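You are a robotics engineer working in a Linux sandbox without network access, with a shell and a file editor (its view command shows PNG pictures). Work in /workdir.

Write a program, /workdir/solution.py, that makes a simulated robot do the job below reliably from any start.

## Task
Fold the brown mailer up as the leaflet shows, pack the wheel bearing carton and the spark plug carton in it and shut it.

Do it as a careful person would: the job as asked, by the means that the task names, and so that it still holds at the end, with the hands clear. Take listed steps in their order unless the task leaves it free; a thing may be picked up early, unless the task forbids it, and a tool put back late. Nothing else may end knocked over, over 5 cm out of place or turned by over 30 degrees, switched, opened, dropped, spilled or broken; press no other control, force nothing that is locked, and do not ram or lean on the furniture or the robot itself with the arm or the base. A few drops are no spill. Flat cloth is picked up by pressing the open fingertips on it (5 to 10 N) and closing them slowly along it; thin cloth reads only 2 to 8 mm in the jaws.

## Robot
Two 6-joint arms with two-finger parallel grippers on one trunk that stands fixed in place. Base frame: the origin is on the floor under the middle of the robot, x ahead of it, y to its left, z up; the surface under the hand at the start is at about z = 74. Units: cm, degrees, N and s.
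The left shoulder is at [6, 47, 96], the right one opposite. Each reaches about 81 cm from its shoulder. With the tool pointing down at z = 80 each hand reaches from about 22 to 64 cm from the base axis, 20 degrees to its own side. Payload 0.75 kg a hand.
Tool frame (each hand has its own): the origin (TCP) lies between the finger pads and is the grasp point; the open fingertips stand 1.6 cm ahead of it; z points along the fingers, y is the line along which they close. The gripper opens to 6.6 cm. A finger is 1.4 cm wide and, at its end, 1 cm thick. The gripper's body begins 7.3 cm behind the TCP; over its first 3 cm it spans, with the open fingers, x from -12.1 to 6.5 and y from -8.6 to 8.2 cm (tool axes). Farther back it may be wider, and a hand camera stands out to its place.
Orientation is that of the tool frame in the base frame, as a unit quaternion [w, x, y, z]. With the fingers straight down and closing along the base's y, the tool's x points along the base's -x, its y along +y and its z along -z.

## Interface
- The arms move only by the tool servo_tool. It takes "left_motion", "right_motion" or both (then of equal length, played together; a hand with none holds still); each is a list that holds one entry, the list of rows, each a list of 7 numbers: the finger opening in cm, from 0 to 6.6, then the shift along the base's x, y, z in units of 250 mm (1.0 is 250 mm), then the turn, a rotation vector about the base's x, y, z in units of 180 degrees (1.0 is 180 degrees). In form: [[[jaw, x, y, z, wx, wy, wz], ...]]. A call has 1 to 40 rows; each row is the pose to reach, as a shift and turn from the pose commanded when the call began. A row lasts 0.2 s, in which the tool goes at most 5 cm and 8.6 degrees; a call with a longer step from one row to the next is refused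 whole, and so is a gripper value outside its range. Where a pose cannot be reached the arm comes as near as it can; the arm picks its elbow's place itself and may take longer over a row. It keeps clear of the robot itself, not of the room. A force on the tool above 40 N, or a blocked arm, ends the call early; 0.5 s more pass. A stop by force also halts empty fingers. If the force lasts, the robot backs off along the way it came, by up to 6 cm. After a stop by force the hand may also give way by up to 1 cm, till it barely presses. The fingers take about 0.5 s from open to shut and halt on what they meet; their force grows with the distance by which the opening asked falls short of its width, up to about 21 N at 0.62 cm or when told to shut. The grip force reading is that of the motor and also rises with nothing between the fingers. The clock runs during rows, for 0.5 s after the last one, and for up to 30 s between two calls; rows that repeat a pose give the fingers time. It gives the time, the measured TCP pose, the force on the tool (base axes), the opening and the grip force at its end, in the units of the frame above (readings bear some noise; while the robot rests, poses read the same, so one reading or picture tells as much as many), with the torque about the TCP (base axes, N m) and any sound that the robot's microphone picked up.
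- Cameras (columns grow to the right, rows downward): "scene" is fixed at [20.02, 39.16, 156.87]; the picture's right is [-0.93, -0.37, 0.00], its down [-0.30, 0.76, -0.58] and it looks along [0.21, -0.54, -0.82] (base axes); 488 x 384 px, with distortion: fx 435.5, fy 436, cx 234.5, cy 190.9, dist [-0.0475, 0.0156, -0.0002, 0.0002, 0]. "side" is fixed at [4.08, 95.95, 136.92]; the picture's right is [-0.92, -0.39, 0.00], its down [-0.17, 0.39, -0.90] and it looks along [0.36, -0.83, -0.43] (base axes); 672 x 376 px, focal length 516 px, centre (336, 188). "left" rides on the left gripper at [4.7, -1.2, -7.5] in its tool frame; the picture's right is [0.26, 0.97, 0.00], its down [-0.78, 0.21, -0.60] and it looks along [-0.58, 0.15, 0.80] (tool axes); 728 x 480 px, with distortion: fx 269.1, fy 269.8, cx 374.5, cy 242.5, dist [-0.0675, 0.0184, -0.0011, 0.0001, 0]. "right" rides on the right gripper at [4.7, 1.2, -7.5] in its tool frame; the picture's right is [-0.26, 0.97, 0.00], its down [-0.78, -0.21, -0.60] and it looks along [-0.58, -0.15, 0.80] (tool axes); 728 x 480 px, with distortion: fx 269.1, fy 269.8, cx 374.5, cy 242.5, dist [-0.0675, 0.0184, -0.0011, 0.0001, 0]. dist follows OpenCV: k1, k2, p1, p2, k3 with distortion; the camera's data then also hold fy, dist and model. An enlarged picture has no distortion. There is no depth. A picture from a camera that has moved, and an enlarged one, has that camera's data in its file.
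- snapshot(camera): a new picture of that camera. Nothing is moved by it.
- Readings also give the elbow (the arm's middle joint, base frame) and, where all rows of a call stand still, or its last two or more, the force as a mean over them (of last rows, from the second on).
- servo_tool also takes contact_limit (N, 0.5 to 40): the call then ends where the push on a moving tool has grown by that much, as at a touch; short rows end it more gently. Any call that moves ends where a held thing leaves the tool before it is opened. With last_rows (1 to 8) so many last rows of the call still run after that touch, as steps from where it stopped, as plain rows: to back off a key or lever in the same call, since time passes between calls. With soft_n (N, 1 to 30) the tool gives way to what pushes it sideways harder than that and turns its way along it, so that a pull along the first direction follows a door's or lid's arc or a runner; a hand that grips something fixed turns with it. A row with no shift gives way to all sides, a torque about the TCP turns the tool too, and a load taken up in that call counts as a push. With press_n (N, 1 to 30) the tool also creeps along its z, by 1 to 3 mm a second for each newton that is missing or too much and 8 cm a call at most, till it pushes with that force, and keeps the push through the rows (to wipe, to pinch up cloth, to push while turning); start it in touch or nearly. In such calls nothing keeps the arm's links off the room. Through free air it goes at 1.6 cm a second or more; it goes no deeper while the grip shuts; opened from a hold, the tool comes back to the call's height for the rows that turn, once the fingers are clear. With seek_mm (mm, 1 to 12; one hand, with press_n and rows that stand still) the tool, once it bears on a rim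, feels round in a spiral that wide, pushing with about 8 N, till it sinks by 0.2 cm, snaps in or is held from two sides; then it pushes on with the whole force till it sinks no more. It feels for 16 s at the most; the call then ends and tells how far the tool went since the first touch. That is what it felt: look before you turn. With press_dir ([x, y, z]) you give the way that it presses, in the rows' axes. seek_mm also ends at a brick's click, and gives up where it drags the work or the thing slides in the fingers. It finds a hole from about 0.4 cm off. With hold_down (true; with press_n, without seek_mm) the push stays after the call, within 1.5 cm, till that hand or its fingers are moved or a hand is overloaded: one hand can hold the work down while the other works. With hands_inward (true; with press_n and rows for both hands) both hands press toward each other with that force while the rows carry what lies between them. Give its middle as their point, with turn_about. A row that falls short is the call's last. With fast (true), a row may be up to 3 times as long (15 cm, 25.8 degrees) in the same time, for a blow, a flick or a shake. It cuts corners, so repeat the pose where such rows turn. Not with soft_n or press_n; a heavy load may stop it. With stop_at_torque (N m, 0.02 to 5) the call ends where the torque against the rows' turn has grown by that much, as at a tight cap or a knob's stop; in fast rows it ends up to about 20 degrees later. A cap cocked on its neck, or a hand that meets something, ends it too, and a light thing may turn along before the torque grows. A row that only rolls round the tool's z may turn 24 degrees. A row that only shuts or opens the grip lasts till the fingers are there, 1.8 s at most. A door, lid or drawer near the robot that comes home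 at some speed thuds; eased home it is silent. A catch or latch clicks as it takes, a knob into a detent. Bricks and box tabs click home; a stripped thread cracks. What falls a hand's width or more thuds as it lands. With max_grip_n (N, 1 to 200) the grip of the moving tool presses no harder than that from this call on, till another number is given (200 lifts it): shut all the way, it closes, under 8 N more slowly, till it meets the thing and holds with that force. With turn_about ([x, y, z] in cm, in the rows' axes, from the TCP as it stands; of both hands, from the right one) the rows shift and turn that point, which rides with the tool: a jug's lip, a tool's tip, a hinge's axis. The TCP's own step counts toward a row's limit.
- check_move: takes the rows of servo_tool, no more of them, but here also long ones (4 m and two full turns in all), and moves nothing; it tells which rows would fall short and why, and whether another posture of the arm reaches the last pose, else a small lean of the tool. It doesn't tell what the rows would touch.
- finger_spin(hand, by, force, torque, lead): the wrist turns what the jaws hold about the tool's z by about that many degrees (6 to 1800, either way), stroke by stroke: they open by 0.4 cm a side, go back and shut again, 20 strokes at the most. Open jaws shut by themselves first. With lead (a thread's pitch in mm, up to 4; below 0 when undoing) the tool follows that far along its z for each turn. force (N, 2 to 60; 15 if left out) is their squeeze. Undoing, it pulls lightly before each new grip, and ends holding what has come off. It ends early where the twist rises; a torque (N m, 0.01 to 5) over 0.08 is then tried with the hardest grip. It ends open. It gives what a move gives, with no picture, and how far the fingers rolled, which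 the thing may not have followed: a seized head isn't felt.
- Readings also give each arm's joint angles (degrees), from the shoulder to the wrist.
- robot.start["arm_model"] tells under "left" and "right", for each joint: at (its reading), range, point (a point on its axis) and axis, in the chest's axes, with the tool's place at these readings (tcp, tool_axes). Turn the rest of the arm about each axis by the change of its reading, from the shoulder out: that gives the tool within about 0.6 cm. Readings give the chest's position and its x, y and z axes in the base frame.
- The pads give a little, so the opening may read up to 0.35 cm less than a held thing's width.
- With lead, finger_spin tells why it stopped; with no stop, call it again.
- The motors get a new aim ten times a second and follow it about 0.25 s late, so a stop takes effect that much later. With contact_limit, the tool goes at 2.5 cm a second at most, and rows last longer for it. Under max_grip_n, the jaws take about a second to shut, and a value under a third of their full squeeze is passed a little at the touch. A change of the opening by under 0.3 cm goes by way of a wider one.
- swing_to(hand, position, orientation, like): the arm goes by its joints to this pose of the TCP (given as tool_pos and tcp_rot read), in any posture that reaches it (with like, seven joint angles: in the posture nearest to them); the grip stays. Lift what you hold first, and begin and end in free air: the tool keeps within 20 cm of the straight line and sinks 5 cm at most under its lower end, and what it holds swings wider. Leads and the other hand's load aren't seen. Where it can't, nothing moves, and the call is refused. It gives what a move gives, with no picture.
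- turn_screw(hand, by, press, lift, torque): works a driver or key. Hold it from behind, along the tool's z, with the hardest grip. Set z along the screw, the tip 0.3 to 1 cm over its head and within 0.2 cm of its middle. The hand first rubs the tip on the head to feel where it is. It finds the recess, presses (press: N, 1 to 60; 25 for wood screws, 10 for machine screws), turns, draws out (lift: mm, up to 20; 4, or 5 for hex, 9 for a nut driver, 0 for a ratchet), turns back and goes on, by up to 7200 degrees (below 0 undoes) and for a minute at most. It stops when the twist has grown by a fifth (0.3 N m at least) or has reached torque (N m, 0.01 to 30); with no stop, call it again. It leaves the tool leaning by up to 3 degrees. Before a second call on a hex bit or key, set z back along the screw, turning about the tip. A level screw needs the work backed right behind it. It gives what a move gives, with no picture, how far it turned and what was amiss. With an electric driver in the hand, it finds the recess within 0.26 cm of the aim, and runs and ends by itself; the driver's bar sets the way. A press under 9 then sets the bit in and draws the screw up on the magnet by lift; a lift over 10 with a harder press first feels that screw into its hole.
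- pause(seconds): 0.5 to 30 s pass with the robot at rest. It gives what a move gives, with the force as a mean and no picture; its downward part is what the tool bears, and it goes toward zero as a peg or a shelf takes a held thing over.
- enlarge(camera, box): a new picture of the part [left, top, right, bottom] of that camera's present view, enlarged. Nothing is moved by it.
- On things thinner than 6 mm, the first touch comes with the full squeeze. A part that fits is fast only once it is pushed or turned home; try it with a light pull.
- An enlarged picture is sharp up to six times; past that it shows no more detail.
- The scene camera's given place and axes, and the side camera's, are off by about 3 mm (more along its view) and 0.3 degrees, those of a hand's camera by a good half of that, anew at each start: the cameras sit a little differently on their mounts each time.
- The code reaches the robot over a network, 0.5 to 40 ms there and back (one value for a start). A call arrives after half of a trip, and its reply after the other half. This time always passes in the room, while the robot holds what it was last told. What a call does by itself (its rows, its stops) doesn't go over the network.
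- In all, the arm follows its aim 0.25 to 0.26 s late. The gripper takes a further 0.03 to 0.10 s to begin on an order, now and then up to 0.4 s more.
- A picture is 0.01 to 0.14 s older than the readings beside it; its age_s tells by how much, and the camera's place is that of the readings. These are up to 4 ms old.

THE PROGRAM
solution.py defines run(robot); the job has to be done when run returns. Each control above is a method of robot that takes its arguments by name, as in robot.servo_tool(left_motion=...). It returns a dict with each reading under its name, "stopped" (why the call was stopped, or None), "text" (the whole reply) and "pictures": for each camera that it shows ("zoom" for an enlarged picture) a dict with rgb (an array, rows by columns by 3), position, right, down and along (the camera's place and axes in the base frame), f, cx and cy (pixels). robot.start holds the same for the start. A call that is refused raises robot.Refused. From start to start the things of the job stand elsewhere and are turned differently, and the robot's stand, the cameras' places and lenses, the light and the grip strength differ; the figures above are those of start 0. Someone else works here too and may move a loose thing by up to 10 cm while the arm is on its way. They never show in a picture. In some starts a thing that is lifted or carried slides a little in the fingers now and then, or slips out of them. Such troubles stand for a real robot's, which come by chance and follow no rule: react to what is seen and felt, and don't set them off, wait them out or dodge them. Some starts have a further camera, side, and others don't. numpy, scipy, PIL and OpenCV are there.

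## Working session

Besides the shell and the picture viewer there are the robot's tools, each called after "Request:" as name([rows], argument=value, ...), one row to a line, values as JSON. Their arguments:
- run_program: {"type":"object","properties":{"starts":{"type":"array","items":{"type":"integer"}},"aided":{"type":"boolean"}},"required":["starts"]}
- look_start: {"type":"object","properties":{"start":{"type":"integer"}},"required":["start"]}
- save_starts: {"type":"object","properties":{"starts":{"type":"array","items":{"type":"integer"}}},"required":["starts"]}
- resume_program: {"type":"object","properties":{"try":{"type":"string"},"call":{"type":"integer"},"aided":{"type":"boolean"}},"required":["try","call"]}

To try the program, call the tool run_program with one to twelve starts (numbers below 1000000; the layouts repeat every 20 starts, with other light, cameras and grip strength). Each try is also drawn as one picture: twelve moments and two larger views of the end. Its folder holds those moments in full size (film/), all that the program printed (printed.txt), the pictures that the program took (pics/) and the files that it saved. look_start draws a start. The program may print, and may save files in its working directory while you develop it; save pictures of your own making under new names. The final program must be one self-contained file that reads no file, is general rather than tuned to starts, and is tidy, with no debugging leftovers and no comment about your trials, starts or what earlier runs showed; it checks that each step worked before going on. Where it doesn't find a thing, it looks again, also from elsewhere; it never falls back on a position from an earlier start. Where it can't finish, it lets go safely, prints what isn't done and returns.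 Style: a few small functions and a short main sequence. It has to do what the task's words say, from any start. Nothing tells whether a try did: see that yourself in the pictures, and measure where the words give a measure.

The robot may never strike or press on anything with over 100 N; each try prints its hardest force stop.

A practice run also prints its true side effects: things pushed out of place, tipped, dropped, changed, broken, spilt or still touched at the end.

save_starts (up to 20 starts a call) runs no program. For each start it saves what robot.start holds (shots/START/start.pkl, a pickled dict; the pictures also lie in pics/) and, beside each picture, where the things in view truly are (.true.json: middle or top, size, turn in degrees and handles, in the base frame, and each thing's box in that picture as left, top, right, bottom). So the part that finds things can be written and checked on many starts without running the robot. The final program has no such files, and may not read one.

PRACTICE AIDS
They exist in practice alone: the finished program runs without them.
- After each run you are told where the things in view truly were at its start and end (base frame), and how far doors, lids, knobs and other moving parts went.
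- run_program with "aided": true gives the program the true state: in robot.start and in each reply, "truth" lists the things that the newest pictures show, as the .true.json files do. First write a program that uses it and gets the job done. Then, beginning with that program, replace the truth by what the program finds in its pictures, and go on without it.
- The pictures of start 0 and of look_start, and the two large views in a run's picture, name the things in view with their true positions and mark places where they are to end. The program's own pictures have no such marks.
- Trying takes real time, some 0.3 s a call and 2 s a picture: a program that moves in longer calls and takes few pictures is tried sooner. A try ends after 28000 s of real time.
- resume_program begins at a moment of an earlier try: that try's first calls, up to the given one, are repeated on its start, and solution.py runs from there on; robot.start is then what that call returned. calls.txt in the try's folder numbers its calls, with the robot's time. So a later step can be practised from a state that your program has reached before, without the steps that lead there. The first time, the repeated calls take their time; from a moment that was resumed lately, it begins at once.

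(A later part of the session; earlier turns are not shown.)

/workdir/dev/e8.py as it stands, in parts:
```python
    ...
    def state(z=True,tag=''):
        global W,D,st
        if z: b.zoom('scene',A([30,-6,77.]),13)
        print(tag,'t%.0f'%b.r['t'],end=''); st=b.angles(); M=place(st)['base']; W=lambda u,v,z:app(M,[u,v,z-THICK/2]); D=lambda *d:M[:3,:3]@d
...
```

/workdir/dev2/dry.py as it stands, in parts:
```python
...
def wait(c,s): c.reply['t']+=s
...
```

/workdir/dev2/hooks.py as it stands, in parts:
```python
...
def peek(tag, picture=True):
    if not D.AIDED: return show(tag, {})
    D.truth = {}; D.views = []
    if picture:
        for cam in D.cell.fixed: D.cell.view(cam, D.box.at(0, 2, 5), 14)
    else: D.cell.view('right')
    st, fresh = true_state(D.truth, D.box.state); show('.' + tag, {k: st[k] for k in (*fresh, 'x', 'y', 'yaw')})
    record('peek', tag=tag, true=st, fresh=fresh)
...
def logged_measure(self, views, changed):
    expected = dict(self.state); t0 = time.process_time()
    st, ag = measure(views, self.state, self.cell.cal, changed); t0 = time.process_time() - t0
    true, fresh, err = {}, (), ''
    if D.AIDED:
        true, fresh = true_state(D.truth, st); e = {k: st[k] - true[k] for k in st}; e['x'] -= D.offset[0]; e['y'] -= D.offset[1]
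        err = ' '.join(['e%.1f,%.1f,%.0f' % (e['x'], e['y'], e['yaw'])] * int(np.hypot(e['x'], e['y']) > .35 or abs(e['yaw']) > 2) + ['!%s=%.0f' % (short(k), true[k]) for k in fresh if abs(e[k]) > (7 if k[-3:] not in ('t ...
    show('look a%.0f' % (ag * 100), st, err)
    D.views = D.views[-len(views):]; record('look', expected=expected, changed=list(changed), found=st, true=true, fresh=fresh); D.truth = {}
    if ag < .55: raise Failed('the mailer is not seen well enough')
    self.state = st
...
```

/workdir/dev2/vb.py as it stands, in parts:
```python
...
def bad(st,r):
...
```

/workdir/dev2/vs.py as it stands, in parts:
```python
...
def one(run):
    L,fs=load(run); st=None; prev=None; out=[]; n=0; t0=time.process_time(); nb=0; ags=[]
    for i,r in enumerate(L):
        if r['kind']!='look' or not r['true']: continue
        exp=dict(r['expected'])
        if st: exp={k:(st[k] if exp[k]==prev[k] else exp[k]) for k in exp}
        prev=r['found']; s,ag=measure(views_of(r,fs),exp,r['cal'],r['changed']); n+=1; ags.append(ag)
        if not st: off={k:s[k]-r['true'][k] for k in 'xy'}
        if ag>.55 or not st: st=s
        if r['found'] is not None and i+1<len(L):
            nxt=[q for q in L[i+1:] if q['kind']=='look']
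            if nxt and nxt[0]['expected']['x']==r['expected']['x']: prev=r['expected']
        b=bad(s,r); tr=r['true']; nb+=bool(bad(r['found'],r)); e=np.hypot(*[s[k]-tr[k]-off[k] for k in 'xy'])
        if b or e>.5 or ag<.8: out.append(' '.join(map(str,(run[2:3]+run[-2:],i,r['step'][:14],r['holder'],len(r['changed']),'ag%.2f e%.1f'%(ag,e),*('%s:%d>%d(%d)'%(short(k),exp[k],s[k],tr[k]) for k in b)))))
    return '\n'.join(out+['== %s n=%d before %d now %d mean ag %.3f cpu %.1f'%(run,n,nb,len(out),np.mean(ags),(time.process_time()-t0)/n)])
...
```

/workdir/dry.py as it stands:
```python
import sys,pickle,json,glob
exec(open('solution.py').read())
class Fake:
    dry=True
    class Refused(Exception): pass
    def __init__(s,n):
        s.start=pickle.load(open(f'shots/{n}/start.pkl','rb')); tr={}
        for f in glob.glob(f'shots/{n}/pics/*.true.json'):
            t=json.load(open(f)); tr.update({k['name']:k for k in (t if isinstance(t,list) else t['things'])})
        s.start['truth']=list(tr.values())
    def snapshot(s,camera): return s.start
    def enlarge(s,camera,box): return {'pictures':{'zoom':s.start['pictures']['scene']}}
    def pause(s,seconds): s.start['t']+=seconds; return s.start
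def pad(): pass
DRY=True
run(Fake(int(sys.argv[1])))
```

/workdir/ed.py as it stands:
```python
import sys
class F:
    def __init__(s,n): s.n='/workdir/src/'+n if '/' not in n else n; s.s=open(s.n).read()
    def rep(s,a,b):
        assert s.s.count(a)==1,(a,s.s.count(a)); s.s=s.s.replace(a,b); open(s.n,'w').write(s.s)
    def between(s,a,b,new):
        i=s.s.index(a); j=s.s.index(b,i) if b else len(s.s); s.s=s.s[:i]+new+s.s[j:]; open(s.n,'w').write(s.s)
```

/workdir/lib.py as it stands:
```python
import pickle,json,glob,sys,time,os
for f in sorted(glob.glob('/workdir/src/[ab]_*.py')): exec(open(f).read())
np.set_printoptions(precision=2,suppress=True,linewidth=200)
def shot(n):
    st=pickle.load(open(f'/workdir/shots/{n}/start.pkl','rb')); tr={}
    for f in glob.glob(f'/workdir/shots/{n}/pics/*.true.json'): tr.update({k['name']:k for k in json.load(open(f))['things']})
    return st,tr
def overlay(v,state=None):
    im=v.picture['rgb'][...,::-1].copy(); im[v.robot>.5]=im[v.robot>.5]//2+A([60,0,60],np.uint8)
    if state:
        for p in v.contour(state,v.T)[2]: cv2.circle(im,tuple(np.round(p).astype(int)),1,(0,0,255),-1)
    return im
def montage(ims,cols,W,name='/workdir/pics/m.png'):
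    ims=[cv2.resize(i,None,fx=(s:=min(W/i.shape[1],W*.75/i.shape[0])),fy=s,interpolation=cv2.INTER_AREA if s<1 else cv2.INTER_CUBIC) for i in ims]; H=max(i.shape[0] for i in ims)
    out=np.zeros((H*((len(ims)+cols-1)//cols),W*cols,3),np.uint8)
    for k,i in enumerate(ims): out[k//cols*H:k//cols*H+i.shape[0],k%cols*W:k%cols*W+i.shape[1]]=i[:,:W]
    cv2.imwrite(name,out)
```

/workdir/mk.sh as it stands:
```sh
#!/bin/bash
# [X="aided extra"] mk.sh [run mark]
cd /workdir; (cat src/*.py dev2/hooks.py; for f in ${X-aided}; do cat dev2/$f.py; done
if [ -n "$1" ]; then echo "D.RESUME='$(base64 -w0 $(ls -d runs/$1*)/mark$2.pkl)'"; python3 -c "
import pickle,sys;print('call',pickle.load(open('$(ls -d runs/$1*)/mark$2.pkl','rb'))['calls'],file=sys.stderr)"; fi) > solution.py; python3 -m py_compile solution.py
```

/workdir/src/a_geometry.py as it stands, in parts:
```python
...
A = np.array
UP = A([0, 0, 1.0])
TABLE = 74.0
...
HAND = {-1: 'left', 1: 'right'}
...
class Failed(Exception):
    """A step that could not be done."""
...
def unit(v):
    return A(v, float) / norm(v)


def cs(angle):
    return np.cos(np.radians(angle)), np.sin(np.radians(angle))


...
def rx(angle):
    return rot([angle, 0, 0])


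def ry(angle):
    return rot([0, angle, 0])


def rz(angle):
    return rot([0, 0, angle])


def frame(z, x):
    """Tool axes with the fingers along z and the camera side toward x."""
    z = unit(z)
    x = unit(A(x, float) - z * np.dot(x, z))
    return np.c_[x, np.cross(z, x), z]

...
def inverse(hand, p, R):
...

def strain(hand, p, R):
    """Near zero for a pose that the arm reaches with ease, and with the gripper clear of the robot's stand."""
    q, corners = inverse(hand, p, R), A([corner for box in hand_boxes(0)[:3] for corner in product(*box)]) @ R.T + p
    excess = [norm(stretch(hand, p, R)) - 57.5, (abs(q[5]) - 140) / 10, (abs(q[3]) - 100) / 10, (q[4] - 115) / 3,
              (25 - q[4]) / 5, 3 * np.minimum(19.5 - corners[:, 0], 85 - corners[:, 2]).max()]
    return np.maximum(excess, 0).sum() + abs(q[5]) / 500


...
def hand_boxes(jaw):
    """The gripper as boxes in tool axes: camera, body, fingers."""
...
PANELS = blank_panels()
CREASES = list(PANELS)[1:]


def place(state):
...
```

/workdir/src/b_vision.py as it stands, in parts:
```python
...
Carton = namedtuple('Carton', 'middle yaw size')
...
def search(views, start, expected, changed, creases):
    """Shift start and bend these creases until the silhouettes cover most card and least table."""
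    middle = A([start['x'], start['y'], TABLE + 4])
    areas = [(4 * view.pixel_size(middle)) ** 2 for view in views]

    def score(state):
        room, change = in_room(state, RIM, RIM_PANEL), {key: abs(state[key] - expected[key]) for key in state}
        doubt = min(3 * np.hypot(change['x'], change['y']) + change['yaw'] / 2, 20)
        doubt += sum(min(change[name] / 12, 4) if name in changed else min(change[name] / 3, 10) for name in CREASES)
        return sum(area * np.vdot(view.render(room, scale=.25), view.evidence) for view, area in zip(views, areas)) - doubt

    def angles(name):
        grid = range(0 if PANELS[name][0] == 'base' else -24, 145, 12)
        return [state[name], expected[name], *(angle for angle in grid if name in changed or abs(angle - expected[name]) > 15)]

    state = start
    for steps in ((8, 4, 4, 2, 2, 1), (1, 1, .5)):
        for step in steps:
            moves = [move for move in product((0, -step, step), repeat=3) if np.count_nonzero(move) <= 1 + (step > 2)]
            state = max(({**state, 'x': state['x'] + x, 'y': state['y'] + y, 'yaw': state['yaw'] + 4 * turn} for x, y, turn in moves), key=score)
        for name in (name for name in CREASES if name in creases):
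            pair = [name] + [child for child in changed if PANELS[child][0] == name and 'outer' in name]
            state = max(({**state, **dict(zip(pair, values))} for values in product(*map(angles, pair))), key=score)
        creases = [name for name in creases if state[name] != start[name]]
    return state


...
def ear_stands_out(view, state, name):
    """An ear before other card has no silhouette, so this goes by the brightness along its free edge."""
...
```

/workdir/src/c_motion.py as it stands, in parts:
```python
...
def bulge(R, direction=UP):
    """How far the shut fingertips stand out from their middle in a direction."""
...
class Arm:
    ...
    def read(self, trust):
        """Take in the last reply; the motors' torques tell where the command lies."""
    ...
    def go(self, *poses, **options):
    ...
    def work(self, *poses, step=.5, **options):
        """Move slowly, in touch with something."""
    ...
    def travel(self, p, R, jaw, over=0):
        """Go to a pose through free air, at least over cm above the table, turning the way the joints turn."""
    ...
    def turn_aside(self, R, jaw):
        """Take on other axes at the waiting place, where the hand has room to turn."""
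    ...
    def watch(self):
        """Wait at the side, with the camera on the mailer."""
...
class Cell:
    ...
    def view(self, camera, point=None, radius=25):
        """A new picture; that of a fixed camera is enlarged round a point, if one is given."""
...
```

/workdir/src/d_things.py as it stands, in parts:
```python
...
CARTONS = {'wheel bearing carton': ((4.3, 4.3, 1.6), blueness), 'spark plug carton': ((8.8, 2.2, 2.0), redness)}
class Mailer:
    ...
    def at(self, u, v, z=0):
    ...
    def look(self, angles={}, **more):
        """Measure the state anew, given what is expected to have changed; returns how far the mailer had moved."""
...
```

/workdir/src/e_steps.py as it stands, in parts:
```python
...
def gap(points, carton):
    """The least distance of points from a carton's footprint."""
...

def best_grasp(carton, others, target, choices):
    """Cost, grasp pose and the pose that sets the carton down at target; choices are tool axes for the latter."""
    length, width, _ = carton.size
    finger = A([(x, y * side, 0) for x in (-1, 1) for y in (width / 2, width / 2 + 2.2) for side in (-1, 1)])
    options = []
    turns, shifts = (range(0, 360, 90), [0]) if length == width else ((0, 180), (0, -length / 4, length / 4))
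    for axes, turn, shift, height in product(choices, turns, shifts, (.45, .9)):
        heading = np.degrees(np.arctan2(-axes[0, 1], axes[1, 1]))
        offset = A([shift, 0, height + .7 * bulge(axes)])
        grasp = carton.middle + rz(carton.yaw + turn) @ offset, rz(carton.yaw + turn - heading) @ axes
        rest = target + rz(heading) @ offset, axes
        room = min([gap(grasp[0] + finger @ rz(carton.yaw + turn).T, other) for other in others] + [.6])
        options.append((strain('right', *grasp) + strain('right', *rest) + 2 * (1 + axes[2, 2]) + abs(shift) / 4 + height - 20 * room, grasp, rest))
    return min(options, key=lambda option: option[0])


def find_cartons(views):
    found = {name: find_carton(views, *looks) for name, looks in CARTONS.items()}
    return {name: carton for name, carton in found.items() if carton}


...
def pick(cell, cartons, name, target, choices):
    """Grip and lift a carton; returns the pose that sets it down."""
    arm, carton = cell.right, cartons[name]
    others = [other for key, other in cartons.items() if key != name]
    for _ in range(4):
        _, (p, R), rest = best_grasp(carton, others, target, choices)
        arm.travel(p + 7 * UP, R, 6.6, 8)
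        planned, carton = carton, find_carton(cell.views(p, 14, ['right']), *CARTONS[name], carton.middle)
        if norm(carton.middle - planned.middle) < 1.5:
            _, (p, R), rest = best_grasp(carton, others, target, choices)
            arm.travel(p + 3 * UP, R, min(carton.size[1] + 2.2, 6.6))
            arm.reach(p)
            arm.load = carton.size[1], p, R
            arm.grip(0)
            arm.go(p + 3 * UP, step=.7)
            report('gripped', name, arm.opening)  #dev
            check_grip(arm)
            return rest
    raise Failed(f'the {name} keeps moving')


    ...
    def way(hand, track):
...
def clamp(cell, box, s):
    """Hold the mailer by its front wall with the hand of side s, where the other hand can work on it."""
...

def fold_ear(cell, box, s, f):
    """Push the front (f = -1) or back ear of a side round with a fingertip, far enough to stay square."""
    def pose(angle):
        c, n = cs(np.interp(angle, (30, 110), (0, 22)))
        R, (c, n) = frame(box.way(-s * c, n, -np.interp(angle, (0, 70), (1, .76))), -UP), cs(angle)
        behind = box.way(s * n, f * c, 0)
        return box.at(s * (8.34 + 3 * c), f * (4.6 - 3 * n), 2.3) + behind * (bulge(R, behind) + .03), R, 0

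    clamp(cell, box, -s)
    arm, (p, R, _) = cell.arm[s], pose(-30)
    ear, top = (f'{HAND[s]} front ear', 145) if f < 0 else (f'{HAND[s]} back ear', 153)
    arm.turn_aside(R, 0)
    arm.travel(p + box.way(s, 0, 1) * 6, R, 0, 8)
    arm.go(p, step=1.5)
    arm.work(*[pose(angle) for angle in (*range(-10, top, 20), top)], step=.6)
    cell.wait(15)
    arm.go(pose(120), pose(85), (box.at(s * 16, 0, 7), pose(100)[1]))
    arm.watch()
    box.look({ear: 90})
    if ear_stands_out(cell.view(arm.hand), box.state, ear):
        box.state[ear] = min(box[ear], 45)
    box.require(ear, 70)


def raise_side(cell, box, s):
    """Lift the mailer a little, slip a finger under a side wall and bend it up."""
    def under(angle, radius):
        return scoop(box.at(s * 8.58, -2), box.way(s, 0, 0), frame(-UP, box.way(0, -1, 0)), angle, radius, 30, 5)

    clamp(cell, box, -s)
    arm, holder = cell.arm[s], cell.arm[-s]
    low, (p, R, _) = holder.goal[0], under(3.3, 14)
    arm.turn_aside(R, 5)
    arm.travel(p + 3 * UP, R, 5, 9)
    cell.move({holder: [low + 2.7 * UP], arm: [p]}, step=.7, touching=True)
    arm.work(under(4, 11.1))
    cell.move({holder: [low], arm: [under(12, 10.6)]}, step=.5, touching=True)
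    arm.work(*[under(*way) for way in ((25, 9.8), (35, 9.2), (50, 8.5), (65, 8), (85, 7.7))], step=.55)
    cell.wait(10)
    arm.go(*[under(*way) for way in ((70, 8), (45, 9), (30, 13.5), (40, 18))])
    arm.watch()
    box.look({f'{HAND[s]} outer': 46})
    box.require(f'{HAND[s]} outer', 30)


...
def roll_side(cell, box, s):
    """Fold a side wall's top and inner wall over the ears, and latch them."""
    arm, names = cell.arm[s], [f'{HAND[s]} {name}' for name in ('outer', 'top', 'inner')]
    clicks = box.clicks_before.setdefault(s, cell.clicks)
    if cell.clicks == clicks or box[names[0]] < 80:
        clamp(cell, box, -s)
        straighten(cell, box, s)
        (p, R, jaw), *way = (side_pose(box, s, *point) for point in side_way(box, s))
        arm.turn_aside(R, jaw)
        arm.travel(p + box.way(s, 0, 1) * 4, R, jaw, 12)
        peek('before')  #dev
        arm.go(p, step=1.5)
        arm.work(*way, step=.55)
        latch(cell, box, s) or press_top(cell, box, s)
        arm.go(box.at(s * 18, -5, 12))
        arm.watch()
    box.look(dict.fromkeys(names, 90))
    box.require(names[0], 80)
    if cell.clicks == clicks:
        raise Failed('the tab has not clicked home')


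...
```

```bash
cd /workdir && python3 - <<'EOF'
from ed import F
f=F('b_vision.py')
f.rep("[child for child in changed if PANELS[child][0] == name and 'outer' in name]","[child for child in CREASES if PANELS[child][0] == name and 'outer' in name and child in changed]")
EOF
time python3 dev2/vs.py 052_start2[0128]
```

```text
220 26 raise_back[] 0 3 ag0.93 e0.1 Rwin:38>12(-11)
220 39 raise_side[-1] 1 1 ag0.66 e0.0 Lout:1>1(44)
220 42 roll_side[-1] 1 3 ag0.65 e0.1 Ltop:-1>-1(88)
220 43 raise_side[1] 0 0 ag0.90 e0.1 Lout:1>130(89) Ltop:-1>-1(88)
220 44 raise_side[1] 0 0 ag0.91 e0.1 Lout:130>130(89) Ltop:-1>-1(88)
220 45 raise_side[1] -1 4 ag0.92 e0.1 Lout:130>131(89) Ltop:-1>0(88)
220 46 raise_side[1] -1 1 ag0.82 e0.1 Lout:131>131(89) Ltop:0>0(88)
220 49 roll_side[1] -1 1 ag0.83 e0.0 Lout:131>130(89) Ltop:0>0(88)
220 52 roll_side[1] -1 3 ag0.83 e0.1 Lout:130>131(89) Rtop:1>1(87) Ltop:0>0(88)
220 53 pack['wheel be 0 0 ag0.89 e0.1 Rout:95>117(89) Lout:131>131(89) Rtop:1>10(87) Ltop:0>0(88)
220 57 pack['wheel be 0 0 ag0.93 e0.1 Rout:117>117(89) Lout:131>131(89) Rtop:10>10(87) Ltop:0>0(88)
220 59 pack['wheel be 0 0 ag0.93 e0.1 Rout:117>117(89) Lout:131>131(89) Rtop:10>10(87) Ltop:0>0(88)
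220 63 pack['spark pl 0 0 ag0.93 e0.1 Rout:117>117(89) Lout:131>131(89) Rtop:10>10(87) Ltop:0>0(88)
220 65 pack['spark pl 0 0 ag0.93 e0.1 Rout:117>117(89) Lout:131>131(89) Rtop:10>11(87) Ltop:0>0(88)
220 66 fold_tuck[-1] 0 0 ag0.91 e0.0 Rout:117>117(89) Rtop:11>11(87) Ltop:0>0(88)
220 67 fold_tuck[-1] 1 4 ag0.91 e0.0 Rout:117>119(89) Rtop:11>11(87) Ltop:0>0(88)
220 68 fold_tuck[-1] 1 1 ag0.92 e0.1 Rout:119>119(89) Rtop:11>11(87) Ltop:0>0(88)
220 70 fold_wing[-1] 1 1 ag0.93 e0.0 Rout:119>119(89) Rtop:11>11(87) Ltop:0>0(88)
220 71 fold_wing[1] 0 0 ag0.94 e0.0 Rout:119>119(89) Lout:131>130(89) Rtop:11>11(87) Ltop:0>-1(88)
220 72 fold_wing[1] 0 0 ag0.92 e0.1 Lout:130>130(89) Ltop:-1>-1(88)
220 73 fold_wing[1] -1 4 ag0.94 e0.0 Lout:130>130(89) Rtop:11>11(87) Ltop:-1>0(88)
220 75 fold_wing[1] -1 1 ag0.93 e0.0 Lout:130>130(89) Ltop:0>0(88)
220 76 shut[] 0 0 ag0.91 e0.1 Rout:119>117(89) Lout:130>130(89) Rtop:11>11(87) Ltop:0>0(88) Rwin:24>24(91)
220 77 shut[] 0 2 ag0.91 e0.1 Lout:130>131(89) Rtop:11>11(87) Ltop:0>0(88) Rwin:24>24(91)
220 82 shut[] 0 2 ag0.93 e0.0 Rout:118>134(89) Lout:131>130(89) Rtop:11>13(86) Ltop:0>0(87)
== 052_start20 n=52 before 18 now 25 mean ag 0.915 cpu 3.3
221 34 raise_back[] 0 3 ag0.87 e0.1 Rwin:37>24(-11)
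221 53 roll_side[-1] 1 3 ag0.84 e0.1 Ltop:0>0(88)
221 56 raise_side[1] 0 0 ag0.94 e0.0 Ltop:75>75(88)
221 57 raise_side[1] -1 4 ag0.91 e0.1 Ltop:75>75(88)
221 58 raise_side[1] -1 1 ag0.82 e0.0 Ltop:75>75(88)
221 61 roll_side[1] -1 1 ag0.76 e0.2 Ltop:75>75(88)
221 67 roll_side[1] -1 3 ag0.72 e0.3 Ltop:75>75(88)
221 68 roll_side[1] 0 16 ag0.94 e0.0 Ltop:75>74(88)
221 69 roll_side[1] 0 0 ag0.93 e0.0 Ltop:74>74(88)
221 70 roll_side[1] -1 4 ag0.93 e0.1 Ltop:74>74(88)
221 73 roll_side[1] -1 1 ag0.87 e0.2 Ltop:74>74(88)
221 79 roll_side[1] -1 3 ag0.84 e0.3 Ltop:74>74(88)
221 80 roll_side[1] 0 16 ag0.96 e0.0 Ltop:74>73(88)
221 81 roll_side[1] 0 0 ag0.93 e0.1 Ltop:73>73(88)
221 82 roll_side[1] -1 4 ag0.86 e0.2 Ltop:73>73(88)
221 85 roll_side[1] -1 1 ag0.85 e0.3 Ltop:73>73(88)
221 91 roll_side[1] -1 3 ag0.81 e0.3 Ltop:73>73(88)
221 92 roll_side[1] 0 16 ag0.96 e0.1 Ltop:73>73(88)
221 93 roll_side[1] 0 0 ag0.94 e0.1 Ltop:73>73(88)
221 94 roll_side[1] -1 4 ag0.88 e0.1 Ltop:73>73(88)
221 97 roll_side[1] -1 1 ag0.85 e0.1 Ltop:73>73(88)
221 103 roll_side[1] -1 3 ag0.81 e0.4 Ltop:73>73(88)
221 104 roll_side[1] 0 16 ag0.95 e0.0 Ltop:73>72(88)
221 105 roll_side[1] 0 0 ag0.93 e0.0 Ltop:72>72(88)
221 106 roll_side[1] -1 4 ag0.90 e0.1 Ltop:72>72(88)
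221 109 roll_side[1] -1 1 ag0.91 e0.1 Ltop:72>72(88)
221 115 roll_side[1] -1 3 ag0.82 e0.3 Ltop:72>72(88)
== 052_start21 n=66 before 10 now 27 mean ag 0.917 cpu 3.2
222 24 raise_back[] 0 3 ag0.90 e0.1 tuck:0>13(0) Rwin:37>24(-11)
222 27 raise_back[] 0 3 ag0.87 e0.1 lid:2>9(0)
222 72 roll_side[-1] 1 3 ag0.92 e0.1 Ltop:64>64(92)
222 74 raise_side[1] 0 0 ag0.94 e0.1 Ltop:64>64(92)
222 75 raise_side[1] -1 4 ag0.95 e0.0 Ltop:64>64(92)
222 76 raise_side[1] -1 1 ag0.85 e0.2 Ltop:64>64(92)
222 79 roll_side[1] -1 1 ag0.88 e0.3 Ltop:64>64(92)
222 81 roll_side[1] 0 16 ag0.92 e0.1 Rout:47>119(73) tuck:0>-11(0) Rtop:1>0(65) Ltop:64>62(90) Rwin:11>42(67)
222 82 roll_side[1] 0 0 ag0.95 e0.2 Ltop:62>62(90)
222 83 roll_side[1] -1 4 ag0.91 e0.2 Rout:119>118(73) Ltop:62>63(90)
222 86 roll_side[1] -1 1 ag0.90 e0.2 Rout:118>118(72) Ltop:63>63(90)
222 89 roll_side[1] -1 1 ag0.91 e0.2 Rout:118>118(71) Ltop:63>63(90)
222 92 roll_side[1] -1 1 ag0.90 e0.2 Rout:118>118(71) Ltop:63>63(90)
222 94 roll_side[1] 0 16 ag0.93 e0.1 Rout:118>120(71) Rtop:0>0(82) Ltop:63>63(89)
222 95 roll_side[1] 0 0 ag0.90 e0.1 Ltop:63>63(89)
222 96 roll_side[1] -1 4 ag0.90 e0.2 Rout:120>120(71) Ltop:63>63(89)
222 99 roll_side[1] -1 1 ag0.90 e0.1 Rout:120>119(71) Ltop:63>63(89)
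222 101 roll_side[1] 0 16 ag0.96 e0.2 Rout:119>120(80) Rtop:0>0(74) Ltop:63>62(90)
222 102 roll_side[1] 0 0 ag0.96 e0.2 Ltop:62>62(90)
222 103 roll_side[1] -1 4 ag0.93 e0.1 Rout:120>119(80) Ltop:62>62(90)
222 106 roll_side[1] -1 1 ag0.92 e0.1 Rout:119>119(79) Ltop:62>62(90)
222 112 roll_side[1] -1 3 ag0.88 e0.1 Rout:119>117(66) Ltop:62>63(88)
222 113 roll_side[1] 0 16 ag0.93 e0.1 Rout:117>120(66) Rtop:0>0(80) Ltop:63>62(88)
222 114 roll_side[1] 0 0 ag0.91 e0.2 Ltop:62>62(88)
222 115 roll_side[1] -1 4 ag0.89 e0.2 Ltop:62>62(88)
222 118 roll_side[1] -1 1 ag0.89 e0.3 Ltop:62>62(88)
222 121 roll_side[1] -1 1 ag0.89 e0.3 Ltop:62>63(88)
222 124 roll_side[1] -1 1 ag0.90 e0.3 Ltop:63>63(88)
222 127 roll_side[1] -1 3 ag0.95 e0.1 Rtop:0>0(88) Ltop:63>63(88)
222 128 pack['wheel be 0 0 ag0.92 e0.1 Rout:117>117(89) Rtop:0>0(88) Ltop:63>63(88)
222 132 pack['wheel be 0 0 ag0.91 e0.0 Rout:117>117(89) Rtop:0>12(88) Ltop:63>63(88)
222 134 pack['wheel be 0 0 ag0.95 e0.1 Rout:117>117(89) Rtop:12>12(88) Ltop:63>63(88)
222 138 pack['spark pl 0 0 ag0.91 e0.1 Rout:117>117(89) Rtop:12>12(88) Ltop:63>63(88)
222 140 pack['spark pl 0 0 ag0.95 e0.1 Rout:117>117(89) Rtop:12>12(88) Ltop:63>63(88)
222 141 fold_tuck[-1] 0 0 ag0.91 e0.1 Rout:117>117(89) Rtop:12>12(88) Ltop:63>63(88)
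222 142 fold_tuck[-1] 1 4 ag0.92 e0.1 Rout:117>118(89) Rtop:12>13(88) Ltop:63>63(88)
222 143 fold_tuck[-1] 1 1 ag0.94 e0.1 Rout:118>118(89) Rtop:13>13(88) Ltop:63>63(88)
222 145 fold_wing[-1] 1 1 ag0.93 e0.1 Rout:118>118(89) Rtop:13>13(88) Ltop:63>63(88)
222 146 fold_wing[1] 0 0 ag0.95 e0.2 Rout:118>118(89) Rtop:13>13(88)
222 147 fold_wing[1] 0 0 ag0.94 e0.2 Rtop:13>13(88) Ltop:63>63(88)
222 148 fold_wing[1] -1 4 ag0.95 e0.2 Rtop:13>13(88) Ltop:63>63(88)
222 150 fold_wing[1] -1 1 ag0.91 e0.2 Rtop:13>13(88) Ltop:63>63(88)
222 151 shut[] 0 0 ag0.94 e0.1 Rout:118>117(89) Rtop:13>12(88) Ltop:63>63(88)
222 152 shut[] 0 2 ag0.93 e0.1 Rtop:12>12(88) Ltop:63>64(88)
222 157 shut[] 0 2 ag0.95 e0.1 Rout:117>144(89) Rtop:12>12(88) Ltop:64>64(88)
== 052_start22 n=88 before 28 now 45 mean ag 0.922 cpu 4.0
228 31 raise_back[] 0 3 ag0.89 e0.0 Rwin:36>34(-12)
== 052_start28 n=48 before 14 now 1 mean ag 0.934 cpu 2.8
real	8m34.497s
user	14m19.438s
sys	0m5.324s
```

```bash
cd /workdir && python3 - <<'EOF'
from ed import F
f=F('/workdir/dev2/vs.py')
f.rep("if st: exp={k:(st[k] if exp[k]==prev[k] else exp[k]) for k in exp}","if st: exp={k:(exp[k] if k in r['changed'] and len(r['changed'])<16 else st[k]) for k in exp}")
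f.between("        if r['found'] is not None and i+1","        b=bad(s,r)","")
f.rep("        if b or e>.5 or ag<.8:","        b=[k for k in b if abs(s[k]-exp[k])>5 or k in r['changed']]\n        if b or e>.5 or ag<.8:")
f=F('/workdir/dev2/hooks.py')
f.rep("changed=list(changed), found=st,","changed=list(changed), found=dict(st),")
EOF
nohup python3 dev2/vs.py 052_start2[01268] 052_start3[0179] > /tmp/vs1.txt 2>&1 &
cd /workdir && python3 - <<'EOF'
from ed import F
f=F('a_geometry.py')
f.rep('''def strain(hand, p, R):
    """Near zero for a pose that the arm reaches with ease, and with the gripper clear of the robot's stand."""
    q, corners = inverse(hand, p, R), A([corner for box in hand_boxes(0)[:3] for corner in product(*box)]) @ R.T + p
''','''def strain(hand, p, R, jaw=0):
    """Near zero for a pose that the arm reaches with ease, and with the gripper clear of the robot's stand."""
    q, corners = inverse(hand, p, R), A([corner for box in hand_boxes(jaw) for corner in product(*box)]) @ R.T + p
''')
f.rep("3 * np.minimum(19.5 - corners[:, 0], 85 - corners[:, 2]).max()]","3 * np.minimum(20 - corners[:, 0], 84.5 - corners[:, 2]).max()]")
f=F('e_steps.py')
f.between("def best_grasp","def find_cartons",'''def best_grasp(carton, others, target, choices):
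    """The grasp pose and the pose that sets the carton down at target; choices are tool axes for the latter."""
    length, width, _ = carton.size
    finger = A([(x, y * side, 0) for x in (-1, 1) for y in (width / 2, width / 2 + 2.2) for side in (-1, 1)])
    turns, shifts, rolls = (range(0, 360, 90), [0], [0]) if length == width else ((0, 180), (0, -length / 4, length / 4), (0, -18, 18))
    options = []
    for axes, turn, shift, roll, height in product(choices, turns, shifts, rolls, (.45, .9)):
        heading, yaw = rz(np.degrees(np.arctan2(-axes[0, 1], axes[1, 1]))), rz(carton.yaw + turn)
        offset = A([shift, 0, height + .7 * bulge(axes) + abs(roll) / 30])
        grasp, rest = (carton.middle + yaw @ offset, yaw @ rx(roll) @ heading.T @ axes), (target + heading @ offset, axes)
        room = min([gap(grasp[0] + finger @ yaw.T, other) for other in others] + [.6])
        effort = strain('right', *grasp, width + 2.2) + strain('right', *rest, width + 2)
        options.append((effort + 2 * (1 + axes[2, 2]) + abs(shift) / 4 + abs(roll) / 6 + height - 20 * room, grasp, rest))
    return min(options, key=lambda option: option[0])[1:]


''')
f.rep("        _, (p, R), rest = best_grasp(carton, others, target, choices)\n        arm.travel(p + 7","        (p, R), rest = best_grasp(carton, others, target, choices)\n        arm.travel(p + 7")
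f.rep("            _, (p, R), rest = best_grasp","            (p, R), rest = best_grasp")
EOF
cat > /tmp/g.py <<'EOF'
exec(open('/workdir/lib.py').read())
for f in ('c_motion','d_things','e_steps'): exec(open(f'/workdir/src/{f}.py').read())
choices = [ry(lean) @ frame(-UP, [x, 0, 0]) for lean in range(-30, 31, 10) for x in (-1, 1)]
for n in range(20):
    st,tr=shot(n); C={k:Carton(A([*tr[k]['centre'][:2],TABLE]),tr[k]['yaw'],CARTONS[k][0]) for k in CARTONS if k in tr}; o=[]
    for k,c in C.items():
        t=time.time(); (p,R),(q,_)=best_grasp(c,[v for kk,v in C.items() if kk!=k],A([28 if 'wheel' in k else 47,-27,TABLE+.1]),choices)
        o.append('%s %s yaw%.0f z%.1f roll%.0f lean%.0f st%.1f'%(k[:5],c.middle[:2].round(1),c.yaw,p[2]-TABLE,np.degrees(np.arcsin(R[2,1])),np.degrees(np.arcsin(R[2,0])),strain('right',p,R,c.size[1]+2.2)))
    print(n,*o,'%.1fs'%(time.time()-t))
EOF
python3 /tmp/g.py
```

```text
0 wheel [ 38.2 -27.2] yaw102 z0.5 roll0 lean10 st0.0 spark [ 56.6 -22.1] yaw-37 z0.5 roll0 lean0 st0.1 0.7s
1 wheel [ 60.6 -27.1] yaw25 z0.5 roll0 lean10 st0.6 spark [ 40.6 -32.6] yaw15 z0.5 roll0 lean0 st0.0 0.9s
2 wheel [ 33.3 -32.8] yaw107 z0.5 roll0 lean10 st0.0 spark [ 30.7 -24.1] yaw-122 z0.5 roll0 lean0 st0.0 1.1s
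3 wheel [ 55.1 -18.9] yaw70 z0.5 roll0 lean0 st0.1 spark [ 28.1 -27.3] yaw-139 z0.5 roll0 lean0 st0.0 0.7s
4 wheel [ 29.5 -22.6] yaw-13 z0.5 roll0 lean10 st0.0 spark [ 45.3 -25.4] yaw-125 z0.5 roll0 lean0 st0.1 1.1s
5 wheel [ 26.5 -16.6] yaw-164 z0.5 roll0 lean10 st0.1 spark [ 43.1 -26.2] yaw171 z0.5 roll0 lean0 st0.1 0.9s
6 wheel [ 31.5 -27.4] yaw106 z0.5 roll0 lean10 st0.0 spark [ 53.8 -23.6] yaw148 z0.5 roll0 lean0 st0.1 0.8s
7 wheel [ 41.9 -13.5] yaw121 z0.5 roll0 lean0 st0.0 spark [ 52.3 -23.1] yaw-100 z0.5 roll0 lean0 st0.1 0.8s
8 wheel [ 42.4 -30.9] yaw-26 z0.5 roll0 lean10 st0.1 spark [ 29.7 -30.2] yaw134 z0.5 roll0 lean10 st0.1 1.1s
9 wheel [ 53.9 -20.9] yaw-137 z0.5 roll0 lean0 st0.0 spark [ 30.4 -25.4] yaw151 z0.5 roll0 lean10 st0.1 0.9s
10 wheel [ 51.7 -25.5] yaw101 z0.5 roll0 lean0 st0.0 spark [ 45.1 -29.8] yaw-110 z0.5 roll0 lean0 st0.1 0.8s
11 wheel [ 52.8 -19.2] yaw-123 z0.5 roll0 lean0 st0.1 spark [ 22.8 -23.7] yaw-111 z1.1 roll18 lean10 st0.1 0.7s
12 wheel [ 47.1 -28.4] yaw-30 z0.5 roll0 lean10 st0.1 spark [ 28.2 -21.7] yaw159 z0.5 roll0 lean10 st0.1 0.7s
13 wheel [ 29.5 -20.9] yaw-135 z0.5 roll0 lean0 st0.0 spark [ 46.1 -25.8] yaw113 z0.5 roll0 lean10 st0.1 0.7s
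14 wheel [ 49.6 -16.5] yaw-70 z0.5 roll0 lean0 st0.0 spark [ 40.9 -24.7] yaw162 z0.5 roll0 lean0 st0.1 0.7s
15 wheel [ 37.3 -27.7] yaw-66 z0.5 roll0 lean0 st0.0 spark [ 24.8 -29.2] yaw75 z0.9 roll0 lean0 st2.5 0.6s
16 wheel [ 50.5 -17.5] yaw149 z0.5 roll0 lean0 st0.1 spark [ 26.1 -23.6] yaw-95 z0.9 roll0 lean0 st2.5 1.0s
17 wheel [ 41.1 -21.5] yaw-74 z0.5 roll0 lean10 st0.0 spark [ 31.9 -21. ] yaw-16 z0.5 roll0 lean10 st0.1 0.9s
18 wheel [ 47.2 -22.3] yaw144 z0.5 roll0 lean10 st0.0 spark [ 37.2 -27. ] yaw60 z0.5 roll0 lean0 st0.1 0.7s
19 wheel [ 42.5 -21.5] yaw-89 z0.5 roll0 lean10 st0.1 spark [ 28.3 -24.4] yaw108 z0.5 roll0 lean0 st0.2 0.9s
```

```bash
cd /workdir && python3 - <<'EOF'
from ed import F
f=F('e_steps.py')
f.between("def fold_ear","def raise_side",'''def ear_is_in(cell, box, s, f):
    ear = EARS[s, f]
    if ear_stands_out(cell.view(HAND[s]), box.state, ear):
        box.state[ear] = min(box[ear], 45)
    return box[ear] > 70


def fold_ear(cell, box, s, f):
    """Push the front (f = -1) or back ear of a side round with a fingertip, far enough to stay square."""
    def pose(angle):
        lean, radius, z = (np.interp(angle, (30, 110), ends) for ends in ((0, 22), (3.1, 2.2), (1.9, 2.8)))
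        R, (c, n) = frame(rz(-s * lean) @ box.way(-s, 0, -np.interp(angle, (0, 70), (1, .76))), -UP), cs(angle)
        behind = box.way(s * n, f * c, 0)
        return box.at(s * (8.34 + radius * c), f * (4.6 - radius * n), z) + behind * (bulge(R, behind) + .03), R, 0

    clamp(cell, box, -s)
    arm, (p, R, _), top = cell.arm[s], pose(-30), 149 + 4 * f
    arm.turn_aside(R, 0)
    arm.travel(p + box.way(s, 0, 1) * 6, R, 0, 8)
    arm.go(p, step=1.5)
    arm.work(*[pose(angle) for angle in (*range(-10, top, 20), top)], step=.6)
    peek('ear')  #dev
    cell.wait(15)
    arm.go(pose(120), pose(85), (box.at(s * 16, 0, 7), pose(100)[1]))
    arm.watch()
    box.look({EARS[s, f]: 90})
    if not ear_is_in(cell, box, s, f):
        raise Failed(f'the {EARS[s, f]} has sprung back')


''')
f.rep('''    clamp(cell, box, -s)
    arm, holder = cell.arm[s], cell.arm[-s]
''','''    clamp(cell, box, -s)
    for f in (-1, 1):
        if box[f'{HAND[s]} outer'] < 30 and not ear_is_in(cell, box, s, f):
            fold_ear(cell, box, s, f)
    arm, holder = cell.arm[s], cell.arm[-s]
''')
f.rep("    box.look(dict.fromkeys(names, 90))\n","    box.look({**dict.fromkeys(names, 90), f'{HAND[s]} wing': box[f'{HAND[s]} wing']}, back=84)\n")
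f=F('a_geometry.py')
f.rep("CREASES = list(PANELS)[1:]\n","CREASES = list(PANELS)[1:]\nEARS = {(s, f): f'{HAND[s]} {wall} ear' for s in HAND for f, wall in ((-1, 'front'), (1, 'back'))}\n")
EOF
python3 - <<'EOF'
exec(open('/workdir/lib.py').read())
for s in (1,-1):
    c,n=cs(22); print(unit([-s*c,n,-.76]), rz(-s*22)@unit([-s,0,-.76]))
EOF
./mk.sh; python3 dev2/dry.py 11 | cut -c1-200; cat /tmp/vs1.txt
```

```text
[-0.74  0.3  -0.61] [-0.74  0.3  -0.61]
[ 0.74  0.3  -0.61] [ 0.74  0.3  -0.61]
===== 0 survey[] call 0 t0
===== 1 set_aside['wheel bearing carton'] call 0 t51
   to [ 55.  -27.   74.1] [ 0.  0. -1.] [ 55.   -27.    74.55]
===== 2 set_aside['spark plug carton'] call 0 t67
   to [ 29.  -27.   74.1] [-0.17  0.   -0.98] [ 31.2  -27.    75.22]
===== 3 align[0.8] call 0 t84
===== 4 raise_front[] call 0 t104
   !! raise_front:1075 rplat -0.4@4/5
   !! raise_front:1076 rplat -0.2@1/3
   !! raise_front:1077 rplat 0.3@8/14 rJ7 0.4@10/14
   !! raise_front:1082 rJ7 0.5@3/5 rplat 0.8@3/5
   !! raise_front:1085 rtable 0.5@14/14
===== 5 raise_back[] call 0 t211
   !! touch:654<hold:947 lplat 0.9@3/4
   !! raise_back:1117 lplat 1.0@1/15 l f:front 0.4@1/15
   !! withdraw:659<raise_back:1128 r f:Rfe 0.8@1/5
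===== 6 fold_ear[1, -1] call 0 t310
   !! clamp:1172<fold_ear:1201 l Lwin 0.0@4/4
   !! clamp:1173<fold_ear:1201 l Lwin 0.0@1/2
   !! fold_ear:1209 r f:Rfe 0.1@1/8
===== 7 fold_ear[1, 1] call 0 t355
===== 8 fold_ear[-1, -1] call 0 t386
   !! fold_ear:1209 l f:Lfe 0.1@1/8 lshirt 0.8@7/8
===== 9 fold_ear[-1, 1] call 0 t443
   !! fold_ear:1209 lshirt 0.8@7/8
===== 10 raise_side[-1] call 0 t474
   !! raise_side:1228 lshirt 0.4@7/7
   !! raise_side:1229 lshirt -1.1@5/5
   !! raise_side:1230 lshirt -0.6@1/6
   !! raise_side:1231 lshirt -0.1@1/6
===== 11 roll_side[-1] call 0 t506
   !! latch:1279<latch:56 l Linn 0.9@10/10
   !! latch:1284<latch:56 l f:Lout 0.9@1/5
===== 12 raise_side[1] call 0 t559
   !! withdraw:659<release:1147 r f:Rfe 0.9@1/5
===== 13 roll_side[1] call 0 t619
   !! latch:1279<latch:56 r Rinn 0.9@10/10
   !! latch:1284<latch:56 r f:Rout 0.9@1/5
===== 14 pack['wheel bearing carton'] call 0 t673
   !! release:1146<centre:1183 l f:Ltop 0.6@1/2
   !! withdraw:659<release:1147 l f:Ltop 0.9@1/5
   to [36.9 -3.2 75.1] [ 0.2   0.   -0.98] [36.9  -3.2  75.63]
===== 15 pack['spark plug carton'] call 0 t719
   to [39.2  3.4 76.1] [-0.01  0.15 -0.99] [39.2   3.4  76.61]
   !! set_down:884<pack:931 r f:front 0.8@1/2
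===== 16 fold_tuck[-1] call 0 t750
   !! withdraw:659<fold_tuck:1349 l f:tuck 1.0@1/6
===== 17 fold_wing[-1] call 0 t794
   !! fold_wing:1365 l Lwin -0.1@27/28
   !! fold_wing:1368 l Lwin 0.1@1/19
===== 18 fold_wing[1] call 0 t829
   !! withdraw:659<release:1147 r f:Rfe 0.9@1/5
   !! clamp:1168<fold_wing:1357 l Lwin 0.8@4/4
   !! clamp:1168<fold_wing:1357 l Lwin 0.8@1/1
   !! clamp:1168<fold_wing:1357 l Lwin 0.8@1/1
   !! clamp:1168<fold_wing:1357 l Lwin 0.8@1/1
   !! clamp:1169<fold_wing:1357 l Lwin 0.8@1/2
   !! fold_wing:1365 r Rwin -0.1@27/28
   !! fold_wing:1368 r Rwin 0.1@1/19
===== 19 shut[] call 0 t892
   !! release:1146<centre:1183 l Lwin 0.5@1/2
   !! withdraw:659<release:1147 l Lwin 0.7@1/5 l f:Lfe 0.9@1/5
   !! tuck_in:1395<shut:1415 l tuck 0.9@23/23
   !! tuck_in:1405<shut:1415 l lid 0.4@6/7
   !! shut:1420 l tuck 0.0@4/4
   !! shut:1423 l tuck 0.4@1/6 l lid 0.6@2/6
   !! turn_aside:664<watch:670 l f:lid 0.7@1/10
The mailer is packed and shut.
looks 51 t 975.5000000000008
```

```bash
cd /workdir && sleep 240; cat /tmp/vs1.txt; wc -l src/*.py
```

```text
== 052_start20 n=52 before 18 now 0 mean ag 0.939 cpu 2.4
221 67 roll_side[1] -1 3 ag0.78 e0.3
221 91 roll_side[1] -1 3 ag0.79 e0.2
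221 103 roll_side[1] -1 3 ag0.79 e0.3
== 052_start21 n=66 before 10 now 3 mean ag 0.927 cpu 3.1
222 81 roll_side[1] 0 16 ag0.94 e0.2 tuck:1>-13(0) Rout:47>119(73) Rtop:1>0(65)
222 94 roll_side[1] 0 16 ag0.93 e0.1 Rout:118>120(71) Rtop:0>0(82)
222 101 roll_side[1] 0 16 ag0.95 e0.2 Rout:119>120(80) Rtop:0>0(74)
222 112 roll_side[1] -1 3 ag0.88 e0.1 Rout:90>86(66)
222 113 roll_side[1] 0 16 ag0.95 e0.1 Rtop:90>87(80)
== 052_start22 n=88 before 28 now 5 mean ag 0.942 cpu 2.1
  200 src/a_geometry.py
  340 src/b_vision.py
  189 src/c_motion.py
   59 src/d_things.py
  639 src/e_steps.py
   49 src/f_main.py
 1476 total
```

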